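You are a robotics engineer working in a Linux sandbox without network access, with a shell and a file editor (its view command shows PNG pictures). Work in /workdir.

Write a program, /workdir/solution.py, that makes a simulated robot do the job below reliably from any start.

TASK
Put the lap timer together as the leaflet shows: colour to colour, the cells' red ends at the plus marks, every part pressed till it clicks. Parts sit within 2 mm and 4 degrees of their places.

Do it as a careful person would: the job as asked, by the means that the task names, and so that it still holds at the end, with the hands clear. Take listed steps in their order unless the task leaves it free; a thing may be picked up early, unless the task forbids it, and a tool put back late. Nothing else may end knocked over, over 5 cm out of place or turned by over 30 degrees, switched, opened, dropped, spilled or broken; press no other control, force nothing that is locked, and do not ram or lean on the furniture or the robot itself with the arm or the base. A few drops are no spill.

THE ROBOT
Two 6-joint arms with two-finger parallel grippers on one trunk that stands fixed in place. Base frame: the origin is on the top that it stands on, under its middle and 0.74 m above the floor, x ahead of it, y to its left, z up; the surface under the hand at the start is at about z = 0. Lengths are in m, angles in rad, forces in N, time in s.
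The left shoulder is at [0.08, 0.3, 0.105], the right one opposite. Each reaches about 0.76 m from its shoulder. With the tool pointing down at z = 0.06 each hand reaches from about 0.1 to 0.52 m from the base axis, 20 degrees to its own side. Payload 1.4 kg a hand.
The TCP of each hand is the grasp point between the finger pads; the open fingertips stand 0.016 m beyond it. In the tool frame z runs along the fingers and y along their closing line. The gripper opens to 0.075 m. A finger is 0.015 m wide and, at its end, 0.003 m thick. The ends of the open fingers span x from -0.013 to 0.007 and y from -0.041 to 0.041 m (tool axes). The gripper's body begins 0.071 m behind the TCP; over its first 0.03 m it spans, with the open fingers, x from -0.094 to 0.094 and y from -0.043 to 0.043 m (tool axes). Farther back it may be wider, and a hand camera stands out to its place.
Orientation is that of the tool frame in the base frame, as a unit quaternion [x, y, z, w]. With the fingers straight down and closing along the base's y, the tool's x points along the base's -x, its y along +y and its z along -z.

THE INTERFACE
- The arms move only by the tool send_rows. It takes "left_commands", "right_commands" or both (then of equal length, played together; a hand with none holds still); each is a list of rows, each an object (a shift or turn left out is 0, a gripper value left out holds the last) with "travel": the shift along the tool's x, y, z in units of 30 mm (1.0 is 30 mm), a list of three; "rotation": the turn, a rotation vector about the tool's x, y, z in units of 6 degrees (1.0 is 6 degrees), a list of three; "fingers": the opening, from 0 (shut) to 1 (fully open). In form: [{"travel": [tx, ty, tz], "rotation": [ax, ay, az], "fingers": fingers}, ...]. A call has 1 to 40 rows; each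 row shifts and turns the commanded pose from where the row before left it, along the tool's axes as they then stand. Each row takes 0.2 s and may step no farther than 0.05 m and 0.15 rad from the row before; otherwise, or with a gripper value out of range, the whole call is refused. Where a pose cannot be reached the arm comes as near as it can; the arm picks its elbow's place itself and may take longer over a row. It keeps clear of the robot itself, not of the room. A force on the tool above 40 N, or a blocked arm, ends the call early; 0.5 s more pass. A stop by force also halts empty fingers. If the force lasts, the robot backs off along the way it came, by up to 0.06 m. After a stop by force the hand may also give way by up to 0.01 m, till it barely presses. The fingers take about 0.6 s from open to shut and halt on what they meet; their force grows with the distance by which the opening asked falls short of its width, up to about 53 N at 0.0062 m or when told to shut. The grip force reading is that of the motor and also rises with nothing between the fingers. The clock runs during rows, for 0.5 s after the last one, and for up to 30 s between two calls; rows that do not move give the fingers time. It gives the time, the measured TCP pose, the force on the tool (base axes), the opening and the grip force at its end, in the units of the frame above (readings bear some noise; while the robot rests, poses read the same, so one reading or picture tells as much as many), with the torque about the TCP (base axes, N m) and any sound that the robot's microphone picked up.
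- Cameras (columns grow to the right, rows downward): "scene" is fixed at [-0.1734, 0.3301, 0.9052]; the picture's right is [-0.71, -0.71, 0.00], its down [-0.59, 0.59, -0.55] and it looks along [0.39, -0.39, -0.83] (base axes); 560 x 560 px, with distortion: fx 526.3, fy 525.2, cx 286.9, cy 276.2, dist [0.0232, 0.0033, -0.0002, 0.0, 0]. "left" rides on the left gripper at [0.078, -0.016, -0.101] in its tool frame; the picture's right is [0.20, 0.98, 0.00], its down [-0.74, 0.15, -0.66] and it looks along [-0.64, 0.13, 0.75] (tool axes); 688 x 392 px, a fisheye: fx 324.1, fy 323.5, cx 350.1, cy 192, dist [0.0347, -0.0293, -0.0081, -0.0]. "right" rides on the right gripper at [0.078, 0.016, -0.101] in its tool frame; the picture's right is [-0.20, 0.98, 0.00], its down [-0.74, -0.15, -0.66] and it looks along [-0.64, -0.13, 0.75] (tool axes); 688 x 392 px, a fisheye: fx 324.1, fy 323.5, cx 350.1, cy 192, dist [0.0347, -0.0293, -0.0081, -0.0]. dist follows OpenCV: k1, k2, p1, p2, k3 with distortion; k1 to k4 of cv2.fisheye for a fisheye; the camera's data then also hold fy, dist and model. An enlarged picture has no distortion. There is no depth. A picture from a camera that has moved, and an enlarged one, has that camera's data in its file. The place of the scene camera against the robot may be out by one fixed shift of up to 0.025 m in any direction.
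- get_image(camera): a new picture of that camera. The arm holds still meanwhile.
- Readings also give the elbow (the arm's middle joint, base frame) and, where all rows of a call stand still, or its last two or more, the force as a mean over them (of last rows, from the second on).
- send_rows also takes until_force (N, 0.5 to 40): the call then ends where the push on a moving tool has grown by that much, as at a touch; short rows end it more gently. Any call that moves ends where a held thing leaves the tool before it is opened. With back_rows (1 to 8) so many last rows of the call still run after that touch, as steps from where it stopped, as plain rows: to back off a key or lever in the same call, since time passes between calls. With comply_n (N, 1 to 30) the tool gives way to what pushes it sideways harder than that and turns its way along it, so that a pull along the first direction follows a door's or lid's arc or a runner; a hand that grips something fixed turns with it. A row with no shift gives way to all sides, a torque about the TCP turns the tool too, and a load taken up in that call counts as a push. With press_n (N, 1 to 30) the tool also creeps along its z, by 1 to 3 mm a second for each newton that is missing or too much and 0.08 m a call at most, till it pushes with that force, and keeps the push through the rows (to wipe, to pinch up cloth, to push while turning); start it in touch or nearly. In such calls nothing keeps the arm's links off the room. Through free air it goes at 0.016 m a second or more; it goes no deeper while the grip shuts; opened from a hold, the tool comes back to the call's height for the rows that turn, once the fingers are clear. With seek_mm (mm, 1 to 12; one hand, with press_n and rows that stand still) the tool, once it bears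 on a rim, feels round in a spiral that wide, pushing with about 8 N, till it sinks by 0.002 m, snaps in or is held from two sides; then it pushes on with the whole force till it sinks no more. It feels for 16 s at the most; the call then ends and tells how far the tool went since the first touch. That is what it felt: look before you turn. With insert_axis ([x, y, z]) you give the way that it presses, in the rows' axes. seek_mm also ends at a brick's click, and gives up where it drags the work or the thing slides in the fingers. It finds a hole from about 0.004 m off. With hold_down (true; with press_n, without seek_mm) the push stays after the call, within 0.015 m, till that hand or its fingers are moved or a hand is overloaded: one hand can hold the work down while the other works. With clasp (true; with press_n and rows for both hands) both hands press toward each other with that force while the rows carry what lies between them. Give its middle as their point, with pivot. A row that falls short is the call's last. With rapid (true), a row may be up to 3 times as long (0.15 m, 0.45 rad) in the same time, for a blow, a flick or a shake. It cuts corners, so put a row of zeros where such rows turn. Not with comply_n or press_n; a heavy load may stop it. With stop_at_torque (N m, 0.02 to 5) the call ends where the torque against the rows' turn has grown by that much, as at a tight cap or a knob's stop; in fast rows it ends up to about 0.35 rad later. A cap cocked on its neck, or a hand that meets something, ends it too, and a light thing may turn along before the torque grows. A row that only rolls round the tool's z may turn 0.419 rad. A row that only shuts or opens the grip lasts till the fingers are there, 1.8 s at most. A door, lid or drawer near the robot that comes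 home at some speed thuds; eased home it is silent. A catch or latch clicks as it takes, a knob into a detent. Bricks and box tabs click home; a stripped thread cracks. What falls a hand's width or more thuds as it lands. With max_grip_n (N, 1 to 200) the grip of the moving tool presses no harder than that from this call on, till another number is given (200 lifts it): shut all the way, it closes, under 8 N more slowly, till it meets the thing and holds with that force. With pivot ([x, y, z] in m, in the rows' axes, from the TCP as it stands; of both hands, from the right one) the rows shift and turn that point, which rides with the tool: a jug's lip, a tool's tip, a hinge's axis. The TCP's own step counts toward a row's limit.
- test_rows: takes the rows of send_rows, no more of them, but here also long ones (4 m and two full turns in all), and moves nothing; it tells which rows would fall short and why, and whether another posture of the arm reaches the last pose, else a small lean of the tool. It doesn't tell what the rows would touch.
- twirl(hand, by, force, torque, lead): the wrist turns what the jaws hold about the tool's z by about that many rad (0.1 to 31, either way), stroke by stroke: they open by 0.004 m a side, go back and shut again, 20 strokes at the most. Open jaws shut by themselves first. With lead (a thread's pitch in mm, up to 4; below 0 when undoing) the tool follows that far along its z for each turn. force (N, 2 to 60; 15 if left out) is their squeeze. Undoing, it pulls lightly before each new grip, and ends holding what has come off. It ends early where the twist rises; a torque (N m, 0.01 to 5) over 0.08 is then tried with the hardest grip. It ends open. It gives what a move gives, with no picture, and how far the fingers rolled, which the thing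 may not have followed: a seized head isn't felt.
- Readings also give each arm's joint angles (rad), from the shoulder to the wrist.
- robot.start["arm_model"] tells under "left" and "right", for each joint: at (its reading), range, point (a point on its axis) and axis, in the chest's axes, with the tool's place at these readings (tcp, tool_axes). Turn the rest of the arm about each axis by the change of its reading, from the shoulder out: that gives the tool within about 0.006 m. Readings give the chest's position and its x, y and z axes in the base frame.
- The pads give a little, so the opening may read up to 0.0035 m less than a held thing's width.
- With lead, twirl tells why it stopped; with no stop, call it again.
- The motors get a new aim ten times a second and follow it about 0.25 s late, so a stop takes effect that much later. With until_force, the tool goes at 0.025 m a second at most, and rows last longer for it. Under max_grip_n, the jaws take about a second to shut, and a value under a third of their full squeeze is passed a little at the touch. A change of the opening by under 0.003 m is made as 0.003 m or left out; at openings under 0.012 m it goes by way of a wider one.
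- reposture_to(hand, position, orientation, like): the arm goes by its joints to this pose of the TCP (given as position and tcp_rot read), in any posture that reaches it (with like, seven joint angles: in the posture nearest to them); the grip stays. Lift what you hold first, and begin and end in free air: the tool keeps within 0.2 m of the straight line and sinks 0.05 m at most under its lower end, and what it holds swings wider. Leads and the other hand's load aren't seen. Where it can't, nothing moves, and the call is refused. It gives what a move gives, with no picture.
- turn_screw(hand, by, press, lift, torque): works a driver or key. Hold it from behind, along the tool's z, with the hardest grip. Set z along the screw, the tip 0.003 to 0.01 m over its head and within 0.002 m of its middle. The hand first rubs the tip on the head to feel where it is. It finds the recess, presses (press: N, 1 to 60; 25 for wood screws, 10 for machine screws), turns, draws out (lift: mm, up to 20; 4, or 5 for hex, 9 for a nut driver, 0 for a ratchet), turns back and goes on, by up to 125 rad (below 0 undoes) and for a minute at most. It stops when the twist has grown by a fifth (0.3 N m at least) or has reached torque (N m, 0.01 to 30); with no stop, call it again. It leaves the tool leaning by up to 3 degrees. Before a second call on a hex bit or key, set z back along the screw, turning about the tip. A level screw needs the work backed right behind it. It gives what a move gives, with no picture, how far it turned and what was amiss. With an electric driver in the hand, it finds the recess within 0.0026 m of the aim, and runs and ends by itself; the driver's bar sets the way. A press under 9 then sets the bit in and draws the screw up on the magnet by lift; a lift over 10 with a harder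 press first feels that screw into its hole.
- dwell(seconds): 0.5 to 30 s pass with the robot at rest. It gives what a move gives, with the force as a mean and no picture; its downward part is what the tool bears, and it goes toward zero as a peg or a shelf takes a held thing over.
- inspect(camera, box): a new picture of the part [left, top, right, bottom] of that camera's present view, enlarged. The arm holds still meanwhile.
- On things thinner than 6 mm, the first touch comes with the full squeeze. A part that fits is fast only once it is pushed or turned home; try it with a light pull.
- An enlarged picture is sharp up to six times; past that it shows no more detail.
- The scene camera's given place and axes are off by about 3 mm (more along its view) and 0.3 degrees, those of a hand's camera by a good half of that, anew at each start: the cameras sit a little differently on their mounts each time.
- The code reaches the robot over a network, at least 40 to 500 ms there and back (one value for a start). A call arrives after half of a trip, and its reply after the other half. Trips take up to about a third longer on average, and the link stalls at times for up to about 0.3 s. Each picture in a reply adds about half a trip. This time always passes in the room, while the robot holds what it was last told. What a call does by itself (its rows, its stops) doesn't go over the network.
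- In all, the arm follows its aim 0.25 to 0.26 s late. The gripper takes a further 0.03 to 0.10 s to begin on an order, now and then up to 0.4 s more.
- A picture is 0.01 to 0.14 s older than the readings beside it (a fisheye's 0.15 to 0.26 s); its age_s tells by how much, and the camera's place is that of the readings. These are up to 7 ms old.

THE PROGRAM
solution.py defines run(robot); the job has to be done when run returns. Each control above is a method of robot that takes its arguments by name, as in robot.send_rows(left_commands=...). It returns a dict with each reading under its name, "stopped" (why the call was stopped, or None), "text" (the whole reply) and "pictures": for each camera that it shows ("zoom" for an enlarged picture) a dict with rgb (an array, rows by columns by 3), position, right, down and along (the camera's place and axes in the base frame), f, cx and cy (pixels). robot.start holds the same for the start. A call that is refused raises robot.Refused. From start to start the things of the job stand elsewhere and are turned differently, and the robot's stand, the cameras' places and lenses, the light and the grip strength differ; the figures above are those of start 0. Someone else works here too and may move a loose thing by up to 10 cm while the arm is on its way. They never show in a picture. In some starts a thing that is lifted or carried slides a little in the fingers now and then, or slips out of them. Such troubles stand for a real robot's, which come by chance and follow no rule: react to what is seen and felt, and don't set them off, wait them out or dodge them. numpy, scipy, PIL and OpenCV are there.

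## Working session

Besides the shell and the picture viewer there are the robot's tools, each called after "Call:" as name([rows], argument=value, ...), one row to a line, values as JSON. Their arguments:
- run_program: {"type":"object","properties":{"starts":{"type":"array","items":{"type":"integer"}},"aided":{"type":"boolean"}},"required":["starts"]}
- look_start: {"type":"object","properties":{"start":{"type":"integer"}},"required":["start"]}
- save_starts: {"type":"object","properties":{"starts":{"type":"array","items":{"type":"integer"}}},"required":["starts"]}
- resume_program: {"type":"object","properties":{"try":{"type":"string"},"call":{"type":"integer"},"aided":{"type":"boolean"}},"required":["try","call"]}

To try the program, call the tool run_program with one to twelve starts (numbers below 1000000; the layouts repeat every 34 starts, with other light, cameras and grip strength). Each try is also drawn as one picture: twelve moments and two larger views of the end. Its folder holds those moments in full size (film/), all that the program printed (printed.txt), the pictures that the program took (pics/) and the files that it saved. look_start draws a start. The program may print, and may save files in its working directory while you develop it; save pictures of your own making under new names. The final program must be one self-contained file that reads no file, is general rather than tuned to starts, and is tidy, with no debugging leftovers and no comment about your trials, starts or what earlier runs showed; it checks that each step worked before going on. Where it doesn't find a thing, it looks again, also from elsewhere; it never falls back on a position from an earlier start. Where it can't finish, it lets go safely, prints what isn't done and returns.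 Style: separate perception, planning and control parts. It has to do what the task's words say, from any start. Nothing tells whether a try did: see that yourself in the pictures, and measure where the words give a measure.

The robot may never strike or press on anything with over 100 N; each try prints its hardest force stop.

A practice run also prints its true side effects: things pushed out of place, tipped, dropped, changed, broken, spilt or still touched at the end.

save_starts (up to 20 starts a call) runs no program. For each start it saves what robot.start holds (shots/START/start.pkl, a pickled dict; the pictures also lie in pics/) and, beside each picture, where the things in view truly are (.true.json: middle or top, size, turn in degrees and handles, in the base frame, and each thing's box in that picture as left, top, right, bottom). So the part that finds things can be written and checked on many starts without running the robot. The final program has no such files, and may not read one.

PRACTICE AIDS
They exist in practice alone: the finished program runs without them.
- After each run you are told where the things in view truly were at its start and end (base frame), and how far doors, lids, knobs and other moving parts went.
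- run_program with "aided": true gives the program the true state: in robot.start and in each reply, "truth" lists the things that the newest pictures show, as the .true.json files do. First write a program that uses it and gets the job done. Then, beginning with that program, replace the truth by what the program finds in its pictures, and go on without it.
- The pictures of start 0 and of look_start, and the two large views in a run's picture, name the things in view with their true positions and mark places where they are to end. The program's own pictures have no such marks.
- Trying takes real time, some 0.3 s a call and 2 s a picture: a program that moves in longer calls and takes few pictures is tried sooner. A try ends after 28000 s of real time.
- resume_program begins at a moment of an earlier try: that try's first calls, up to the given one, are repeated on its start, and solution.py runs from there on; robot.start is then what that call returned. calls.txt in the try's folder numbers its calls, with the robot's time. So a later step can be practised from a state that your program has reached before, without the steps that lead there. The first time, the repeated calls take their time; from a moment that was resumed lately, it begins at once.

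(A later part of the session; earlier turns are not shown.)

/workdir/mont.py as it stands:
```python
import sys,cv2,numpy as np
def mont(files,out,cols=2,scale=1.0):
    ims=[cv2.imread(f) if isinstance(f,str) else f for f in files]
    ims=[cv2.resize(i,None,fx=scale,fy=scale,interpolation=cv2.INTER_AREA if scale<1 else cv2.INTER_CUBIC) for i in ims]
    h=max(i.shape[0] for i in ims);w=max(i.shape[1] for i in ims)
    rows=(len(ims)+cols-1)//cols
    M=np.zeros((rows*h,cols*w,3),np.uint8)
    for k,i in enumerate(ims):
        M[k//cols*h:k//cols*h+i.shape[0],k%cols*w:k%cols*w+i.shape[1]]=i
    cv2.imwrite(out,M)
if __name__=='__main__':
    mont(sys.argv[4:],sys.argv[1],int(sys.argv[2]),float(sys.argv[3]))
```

```bash
cd /workdir; cat dev/eng.py dev/p1.py dev/lib0.py
```

```text
import sys,glob,os,pickle,json,time
sys.path.insert(0,'/workdir')
for _f in sorted(glob.glob('/workdir/src/[a-y]_*.py')): exec(compile(open(_f).read(),_f,'exec'))
from mont import mont
np.set_printoptions(suppress=True,linewidth=160,precision=3)
def cam_of(p):
    R=np.array([p['right'],p['down'],p['along']]).T
    u,_,v=np.linalg.svd(R);return pose_of(u@v,p['position'])
def tcp_of(last,h): return pose_of(Rotation.from_quat(last[h+'_tcp_rot']).as_matrix(),last[h+'_position'])
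def loadrun(d):
    d='/workdir/runs/'+d
    L=pickle.load(open(d+'/log.pkl','rb'));F=sorted(f for f in glob.glob(d+'/pics/*.png') if not os.path.basename(f).startswith('000'))
    assert len(L)==len(F),(len(L),len(F))
    for l,f in zip(L,F): l['p']['rgb']=cv2.imread(f)[:,:,::-1].copy();l['file']=f
    return L
def gains_of(d,c): return white_balance(cv2.imread(f'/workdir/runs/{d}/pics/000_{c}.png')[:,:,::-1])
def canvas(view,s=1):
    im=np.clip(view.rgb*255,0,255).astype(np.uint8)[:,:,::-1].copy()
    return cv2.resize(im,None,fx=s,fy=s,interpolation=cv2.INTER_CUBIC) if s!=1 else im
def draw(im,view,shape,pose,s=1,col=None,others=(),count=400):
    o=Outline(view,shape,pose,others,count)
    if len(o.points)==0: return im
    px,_=o.place(pose);f,n,w=o.match(pose,3)
    for p,ww,cr in zip(px,w,o.crease):
        cv2.circle(im,tuple((((p+.5)*s-.5)*16).astype(int).tolist()),int(16*1.0),col or ((255,255,0) if ww>.3 else (255,0,255)),-1,cv2.LINE_AA,4)
    return im
from pshapes import *
def rest_pose(shape,up,yaw):
    R=turn(Z*yaw)@turn(turn_between(up,Z) if up[2]>-.99 else X*np.pi)
    return pose_of(R,Z*-(shape.points@R[2]).min())
def coarse(view,shape,ups,anchor,n=24,span=2.0):
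    # grid about anchor
    r=shape.radius*view.scale(anchor);cell=r/20;half=int(20*span);c=view.project(anchor)
    A=np.array([[cell,0,c[0]-half*cell],[0,cell,c[1]-half*cell]])
    img=cv2.warpAffine(view.blurred(max(1,round(cell/2))),A,(2*half+1,)*2,flags=cv2.INTER_LINEAR|cv2.WARP_INVERSE_MAP)
    hsv=cv2.cvtColor(img,cv2.COLOR_RGB2HSV);ins=img.sum(2)>0
    wood=likeness(hsv,COLOUR_INDEX['wood'])
    maps={k:((np.minimum(likeness(hsv,k),1-wood if k in(COLOUR_INDEX['steel'],COLOUR_INDEX['black']) else 1)-.4)*ins*(k!=ANY)).astype(np.float32) for k in set(shape.colours)}
    g=np.indices((43,43))[::-1].reshape(2,-1).T-21
    rays=view.rays(c+g*cell);out=[]
    for up in ups:
        for yaw in np.arange(n)*2*np.pi/n:
            P=rest_pose(shape,up,yaw);m=carry(P,shape.middle)
            P[:3,3]+=view.on_level(c,m[2])-m
            d,w=shape.cast(carry(inverse(P),view.eye),rays@P[:3,:3]);lab=np.where(w>=0,shape.colours[w],-1).reshape(43,43)
            S=sum(cv2.matchTemplate(maps[k],(lab==k).astype(np.float32),cv2.TM_CCORR) for k in maps)
            i,j=np.unravel_index(S.argmax(),S.shape);px=c+(np.array([j,i])+21-half)*cell
            P[:3,3]+=view.on_level(px,m[2])-view.on_level(c,m[2])
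            out.append((S.max(),P))
    return sorted(out,key=lambda t:-t[0])
UPS=dict(receiver=[X,-X],module=[X,-X],aerial=[unit(X+.04*Z)],cell=[X],knob=[Z],lid=[Z])
items=[];ims=[]
for s in (9,23,12):
    d=f'008_start{s}';L=loadrun(d)
    for i,l in enumerate(L):
        kind=l['tag']['name'].split()[-1];col=l['tag']['name'].split()[0]
        if kind not in FN: continue
        v=View(l['p'],cam_of(l['p']),gains_of(d,l['cam']));S=Shape(FN[kind](col))
        H=coarse(v,S,UPS[kind],np.array(l['tag']['centre']),n=1 if kind=='knob' else 24,span=2.5)
        best=None
        for sc,P in H[:5]:
            f=Fit([v],S,P,stiffness([15,15,15],[6,6,15],about=P[:3,:3]@S.middle),reach=40)
            if best is None or f.quality*f.count**.3>best.quality*best.count**.3: best=f
        items.append(dict(s=s,i=i,kind=kind,col=col,pose=best.pose,q=best.quality))
        im=draw(canvas(v),v,S,best.pose,count=200);im=cv2.resize(im,(260,260),interpolation=cv2.INTER_AREA)
        cv2.putText(im,'%d/%d %.2f'%(s,i,best.quality),(3,16),0,.55,(255,255,255),2);ims.append(im)
pickle.dump(items,open('parts.pkl','wb'))
mont(ims[:48],'/workdir/v/a.png',8);mont(ims[48:],'/workdir/v/b.png',8)
import numpy as np, cv2, pickle, time
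from scipy.spatial.transform import Rotation as Rot
def rv(v): return cv2.Rodrigues(np.asarray(v,float))[0]
def lg(R): return Rot.from_matrix(R).as_rotvec()
def Rx(a): return rv([a,0,0])
def Ry(a): return rv([0,a,0])
def Rz(a): return rv([0,0,a])
def T(R=np.eye(3),p=(0,0,0)):
    M=np.eye(4);M[:3,:3]=R;M[:3,3]=p;return M
def inv(M): return T(M[:3,:3].T,-M[:3,:3].T@M[:3,3])
M_={'left':-1,'right':1}
L1,L2,L3,OFF=0.264,0.2522,0.0739,-0.2403
WT=np.array([0.044,0,0.1664])
LO=np.array([-2.583,-1.536,0.035,-1.536,0.035,-2.059]);HI=np.array([3.019,2.059,3.054,1.536,3.107,2.059])
def fk(h,q):
    m=M_[h];A=Rz(m*q[0]);a=q[1];b=q[1]+q[2]+OFF;c=q[1]+q[2]+q[3]
    w=np.array([0.02+L1*np.sin(a)+L2*np.sin(b)+L3*np.sin(c),0,0.105+L1*np.cos(a)+L2*np.cos(b)+L3*np.cos(c)])
    R=A@Ry(c)@Rx(m*(q[4]-np.pi/2))@Rz(m*q[5])
    return T(R,np.array([0.06,-m*0.3,0])+A@w+R@WT)
def ik(h,M):
    m=M_[h];R=M[:3,:3];w=M[:3,3]-R@WT-np.array([0.06,-m*0.3,0])
    psi=np.arctan2(w[1],w[0]);B=Rz(-psi)@R
    r=np.arcsin(np.clip(-B[1,2],-1,1));c=np.arctan2(B[0,2],B[2,2])%(2*np.pi)
    roll=np.arctan2(B[1,0],B[1,1])
    u=np.hypot(w[0],w[1])-0.02-L3*np.sin(c);v=w[2]-0.105-L3*np.cos(c)
    k=(u*u+v*v-L1*L1-L2*L2)/(2*L1*L2)
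    if abs(k)>1: return None
    e=np.arccos(k);a=np.arctan2(u,v)-np.arctan2(L2*np.sin(e),L1+L2*k)
    return np.array([m*psi,a,e-OFF,c-a-e+OFF,np.pi/2+m*r,m*roll])
def ok(q,mg=0.03): return q is not None and np.all(q>LO+mg) and np.all(q<HI-mg)
def tool(p,yaw=0,tilt=0,side=0):
    # yaw 0: camera toward -x. tilt>0: camera high
    return T(Rz(yaw)@Ry(np.pi)@Ry(tilt)@Rx(side),p)
def camT(p): return T(np.array([p['right'],p['down'],p['along']]).T,p['position'])
class Bot:
    def __init__(s,robot):
        s.r=robot;s.last=robot.start;s.log=[];s.n=0
    def call(s,name,**k):
        r=getattr(s.r,name)(**k);s.n+=1
        if 'time_s' in r: s.last=r
        return r
    def pose(s,h): return T(Rot.from_quat(s.last[h+'_tcp_rot']).as_matrix(),s.last[h+'_position'])
    def q(s,h): return np.delete(np.array(s.last[h+'_joint angles']),2)
    def rows(s,h,poses,fingers=None):
        cur=s.pose(h);out=[]
        for P in poses:
            D=inv(cur)@P;cur=P
            row={'travel':(D[:3,3]/0.03).tolist(),'rotation':(lg(D[:3,:3])/np.radians(6)).tolist()}
            if fingers is not None: row['fingers']=fingers
            out.append(row)
        return out
    def send(s,h,rows,**k):
        for i in range(0,len(rows),40):
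            r=s.call('send_rows',**{h+'_commands':rows[i:i+40]},**k)
        if r['stopped'] or 'reach' in r['text']: print('STOP',r['stopped'],[l for l in r['text'].split('\n') if 'reach' in l])
        return r
    def line(s,h,G,step=0.03,fingers=None,**k):
        A=s.pose(h);d=G[:3,3]-A[:3,3];w=lg(A[:3,:3].T@G[:3,:3])
        n=int(max(np.linalg.norm(d)/step,np.linalg.norm(w)/0.14))+1
        return s.send(h,s.rows(h,[T(A[:3,:3]@rv(w*i/n),A[:3,3]+d*i/n) for i in range(1,n+1)],fingers),**k)
    def joint(s,h,G,fingers=None):
        q0=ik(h,s.pose(h));q1=ik(h,G);assert ok(q1,0),(q1,G)
        for n in range(1,200):
            P=[fk(h,q0+(q1-q0)*i/n) for i in range(n+1)]
            D=[inv(a)@b for a,b in zip(P,P[1:])]
            if all(np.linalg.norm(d[:3,3])<0.045 and np.linalg.norm(lg(d[:3,:3]))<0.14 for d in D): break
        return s.send(h,s.rows(h,P[1:],fingers))
    def grip(s,h,f,**k): return s.send(h,[{'fingers':f}],**k)
    def zoom(s,cam,box,tag=None):
        r=s.call('inspect',camera=cam,box=[int(b) for b in box]);p=r['pictures']['zoom']
        s.rec(cam,p,r,tag);return p
    def pic(s,cam,tag=None):
        r=s.call('get_image',camera=cam);p=r['pictures'][cam]
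        s.rec(cam,p,r,tag);return p
    def rec(s,cam,p,r,tag):
        s.log.append(dict(n=s.n,cam=cam,tag=tag,p={k:v for k,v in p.items() if k!='rgb'},last={k:v for k,v in s.last.items() if k not in('pictures','scene','left','right')},truth=r.get('truth')))
        pickle.dump(s.log,open('log.pkl','wb'))
def path_ok(h,q0,q1,zmin=0.06):
    for t in np.linspace(0,1,15):
        M=fk(h,q0+(q1-q0)*t)
        pts=np.array([[0,0,.016],[.094,0,-.09],[-.094,.06,-.07],[-.094,-.06,-.07],[0,.05,0],[0,-.05,0]])@M[:3,:3].T+M[:3,3]
        if pts[:,2].min()<zmin or pts[:,0].max()>0.5 or np.hypot(pts[:,0],pts[:,1]).min()<0.13: return False
    return True
```

View /workdir/start0/pics/000_scene.png

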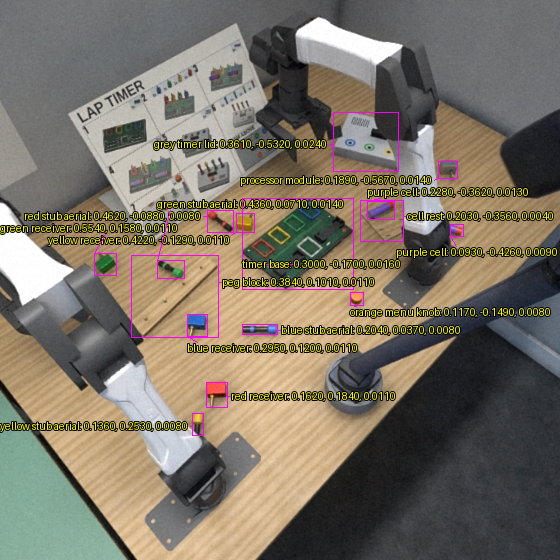

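```bash
cd /workdir; ls v shots/0 shots/0/pics runs/008_start9 runs/008_start9/pics | head -120; cat mont.py tru.py; cat shots/0/pics/000_scene.true.json | head -c 2500; cat solution.py
```

```text
runs/008_start9:
calls.txt
film
film.png
log.pkl
pics
printed.txt
solution.py

runs/008_start9/pics:
000_left.json
000_left.png
000_right.json
000_right.png
000_scene.json
000_scene.png
004_zoom.json
004_zoom.png
007_zoom.json
007_zoom.png
009_zoom.json
009_zoom.png
012_zoom.json
012_zoom.png
016_zoom.json
016_zoom.png
018_zoom.json
018_zoom.png
021_zoom.json
021_zoom.png
023_zoom.json
023_zoom.png
027_zoom.json
027_zoom.png
029_zoom.json
029_zoom.png
032_zoom.json
032_zoom.png
035_zoom.json
035_zoom.png
039_zoom.json
039_zoom.png
041_zoom.json
041_zoom.png
044_zoom.json
044_zoom.png
047_zoom.json
047_zoom.png
049_zoom.json
049_zoom.png
053_zoom.json
053_zoom.png
056_zoom.json
056_zoom.png
058_zoom.json
058_zoom.png
062_zoom.json
062_zoom.png
065_zoom.json
065_zoom.png
067_zoom.json
067_zoom.png
070_zoom.json
070_zoom.png
074_zoom.json
074_zoom.png
078_zoom.json
078_zoom.png
080_zoom.json
080_zoom.png
083_zoom.json
083_zoom.png
085_zoom.json
085_zoom.png
089_zoom.json
089_zoom.png
091_zoom.json
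091_zoom.png

shots/0:
pics
start.pkl

shots/0/pics:
000_left.json
000_left.png
000_left.true.json
000_right.json
000_right.png
000_right.true.json
000_scene.json
000_scene.png
000_scene.true.json

v:
a.png
b.png
fit_aerial_red.png
fit_aerial_yellow.png
fit_cell_purple.png
fit_knob_orange.png
fit_lid_grey.png
fit_module_processor.png
fit_receiver_red.png
fit_receiver_yellow.png
m8_12.png
m8_23.png
m8_9.png
sc0.png
sc12.png
sc18.png
sc6.png
scatter.png
import sys,cv2,numpy as np
def mont(files,out,cols=2,scale=1.0):
    ims=[cv2.imread(f) if isinstance(f,str) else f for f in files]
    ims=[cv2.resize(i,None,fx=scale,fy=scale,interpolation=cv2.INTER_AREA if scale<1 else cv2.INTER_CUBIC) for i in ims]
    h=max(i.shape[0] for i in ims);w=max(i.shape[1] for i in ims)
    rows=(len(ims)+cols-1)//cols
    M=np.zeros((rows*h,cols*w,3),np.uint8)
    for k,i in enumerate(ims):
        M[k//cols*h:k//cols*h+i.shape[0],k%cols*w:k%cols*w+i.shape[1]]=i
    cv2.imwrite(out,M)
if __name__=='__main__':
    mont(sys.argv[4:],sys.argv[1],int(sys.argv[2]),float(sys.argv[3]))
import json,glob,numpy as np
def truth(s):
    T={}
    for c in ['scene','left','right']:
        for t in json.load(open(f'shots/{s}/pics/000_{c}.true.json'))['things']:
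            T[(t['name'],tuple(t['centre']))]=t
    return list(T.values())
if __name__=='__main__':
    from collections import defaultdict
    D=defaultdict(list)
    for s in range(40):
        T=truth(s)
        print(s,len(T),json.load(open(f'shots/{s}/pics/000_scene.json'))['position'])
        for t in T: D[t['name']].append((s,t))
    for n in sorted(D):
        print(n)
        for s,t in D[n]: print('  ',s,t['centre'],t['size'],t['yaw'],t['tilt'],t['foot_top_z'],{k:v for k,v in t.items() if k not in('name','centre','size','yaw','tilt','foot_top_z','box')} or '')
{"time_s": 0.0, "things": [{"name": "red receiver", "centre": [0.162, 0.184, 0.011], "size": [0.022, 0.034, 0.042], "yaw": 129.0, "tilt": 90, "foot_top_z": [0.0, 0.022], "box": [206, 382, 227, 407]}, {"name": "yellow receiver", "centre": [0.422, -0.129, 0.011], "size": [0.022, 0.034, 0.042], "yaw": -66.0, "tilt": 90, "foot_top_z": [0.0, 0.022], "box": [236, 213, 254, 232]}, {"name": "green receiver", "centre": [0.554, 0.158, 0.011], "size": [0.022, 0.034, 0.042], "yaw": -6.0, "tilt": 90, "foot_top_z": [0.0, 0.022], "box": [94, 253, 116, 275]}, {"name": "blue receiver", "centre": [0.295, 0.12, 0.011], "size": [0.022, 0.034, 0.042], "yaw": 123.0, "tilt": 90, "foot_top_z": [0.0, 0.022], "box": [187, 314, 207, 336]}, {"name": "purple cell", "centre": [0.093, -0.426, 0.009], "size": [0.065, 0.018, 0.018], "yaw": -158.0, "tilt": 0, "foot_top_z": [0.0, 0.018], "box": [450, 224, 463, 236]}, {"name": "purple cell", "centre": [0.228, -0.362, 0.013], "size": [0.065, 0.018, 0.018], "yaw": -104.0, "tilt": 5, "foot_top_z": [0.003, 0.023], "box": [367, 201, 394, 219]}, {"name": "processor module", "centre": [0.189, -0.567, 0.014], "size": [0.028, 0.036, 0.04], "yaw": 135.0, "tilt": 90, "foot_top_z": [0.0, 0.028], "box":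 [438, 161, 457, 178]}, {"name": "grey timer lid", "centre": [0.361, -0.532, 0.024], "size": [0.21, 0.132, 0.048], "yaw": 25.0, "tilt": 0, "foot_top_z": [0.0, 0.048], "box": [333, 112, 398, 171]}, {"name": "red stub aerial", "centre": [0.462, -0.088, 0.008], "size": [0.018, 0.018, 0.066], "yaw": 90.0, "tilt": 88, "foot_top_z": [-0.006, 0.022], "box": [207, 210, 233, 232]}, {"name": "yellow stub aerial", "centre": [0.136, 0.253, 0.008], "size": [0.018, 0.018, 0.066], "yaw": -143.0, "tilt": 88, "foot_top_z": [-0.004, 0.02], "box": [192, 413, 203, 435]}, {"name": "green stub aerial", "centre": [0.436, 0.071, 0.014], "size": [0.018, 0.018, 0.066], "yaw": -43.0, "tilt": 77, "foot_top_z": [-0.004, 0.033], "box": [157, 260, 184, 278]}, {"name": "blue stub aerial", "centre": [0.204, 0.037, 0.008], "size": [0.018, 0.018, 0.066], "yaw": 44.0, "tilt": 88, "foot_top_z": [-0.002, 0.019], "box": [242, 324, 277, 334]}, {"name": "orange menu knob", "centre": [0.117, -0.149, 0.008], "size": [0.022, 0.022, 0.016], "yaw": 117.0, "tilt": 0, "foot_top_z": [0.0, 0.016], "box": [350, 292, 363, 305]}, {"name": "timer base", "centre": [0.3, -0.17, 0.016], "size": [0.21, 0.132, 0.031], "yaw": -90.0, "tilt": 0, "foot_top_z": [0.0, 0.031], "box": [242, 198, 353, 289]}, {"name": "peg import sys;sys.path.insert(0,'/workdir/dev')
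from lib0 import *
def run(robot):
    b=Bot(robot);h='left';out=[];C=[b.pose(h)]
    def go(P,tag,f=None,**k):
        rows=[]
        for G in P:
            D=inv(C[0])@G;C[0]=G
            rows.append({'travel':(D[:3,3]/0.03).tolist(),'rotation':(lg(D[:3,:3])/np.radians(6)).tolist(),**({} if f is None else {'fingers':f})})
        r=b.call('send_rows',**{h+'_commands':rows},**k)
        out.append(dict(tag=tag,cmd=ik(h,C[0]),q=b.q(h),F=np.array(r[h+'_ft_force']),Tq=np.array(r[h+'_wrist_torque']),t=r['time_s'],stop=r['stopped'],text=r['text'],pose=b.pose(h),C=C[0]))
        pickle.dump(out,open('j.pkl','wb'))
    def jt(q1,tag,n=None,**k):
        q0=ik(h,C[0]);n=n or int(abs(q1-q0).max()/.06)+1
        go([fk(h,q0+(q1-q0)*i/n) for i in range(1,n+1)],tag,**k)
    go([C[0]],'init',0)
    T_=robot.start['truth']
    cands=[np.array([x,y,0]) for x in np.arange(.24,.36,.01) for y in np.arange(.1,.55,.01)]
    def room(p): return min(np.linalg.norm(np.array(t['centre'][:2])-p[:2])-max(t['size'][:2])/2 for t in T_ if t['name']!='leaflet')
    p=max(cands,key=room);print(p,room(p))
    qc=ik(h,tool(p+[0,0,.08],.3));jt(qc,'go')
    for j in range(6):
        for a in [.5,1,1.5,2,3,2.5,2,1.5,1,.5,0,-.5,-1,-2,-1.5,-1,-.5,0,.5,1,0]:
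            jt(qc+np.eye(6)[j]*np.radians(a)*(1.5 if j>2 else .7),('j',j))
    for z in list(np.arange(.06,-.032,-.004)):
        jt(ik(h,tool(p+[0,0,z],.3)),'down')
        if out[-1]['F'][2]>30 or out[-1]['stop']: break
    for zz in np.arange(z,.045,.006): jt(ik(h,tool(p+[0,0,zz],.3)),'up')
    jt(ik(h,tool(p+[0,0,.0],.3)),'until',n=8,until_force=4)
    go([C[0]],'rest')
    go([C[0]]*10,'press',press_n=15)
    go([C[0]],'rest');go([C[0]]*3,'rest')
    go([C[0]]*10,'press',press_n=28)
    go([C[0]],'rest');go([C[0]]*3,'rest')
    for k in range(5): go([T(p=[0,0,.005])@C[0]],'lift')
    go([T(p=[0,0,.04])@C[0]],'lift')
```

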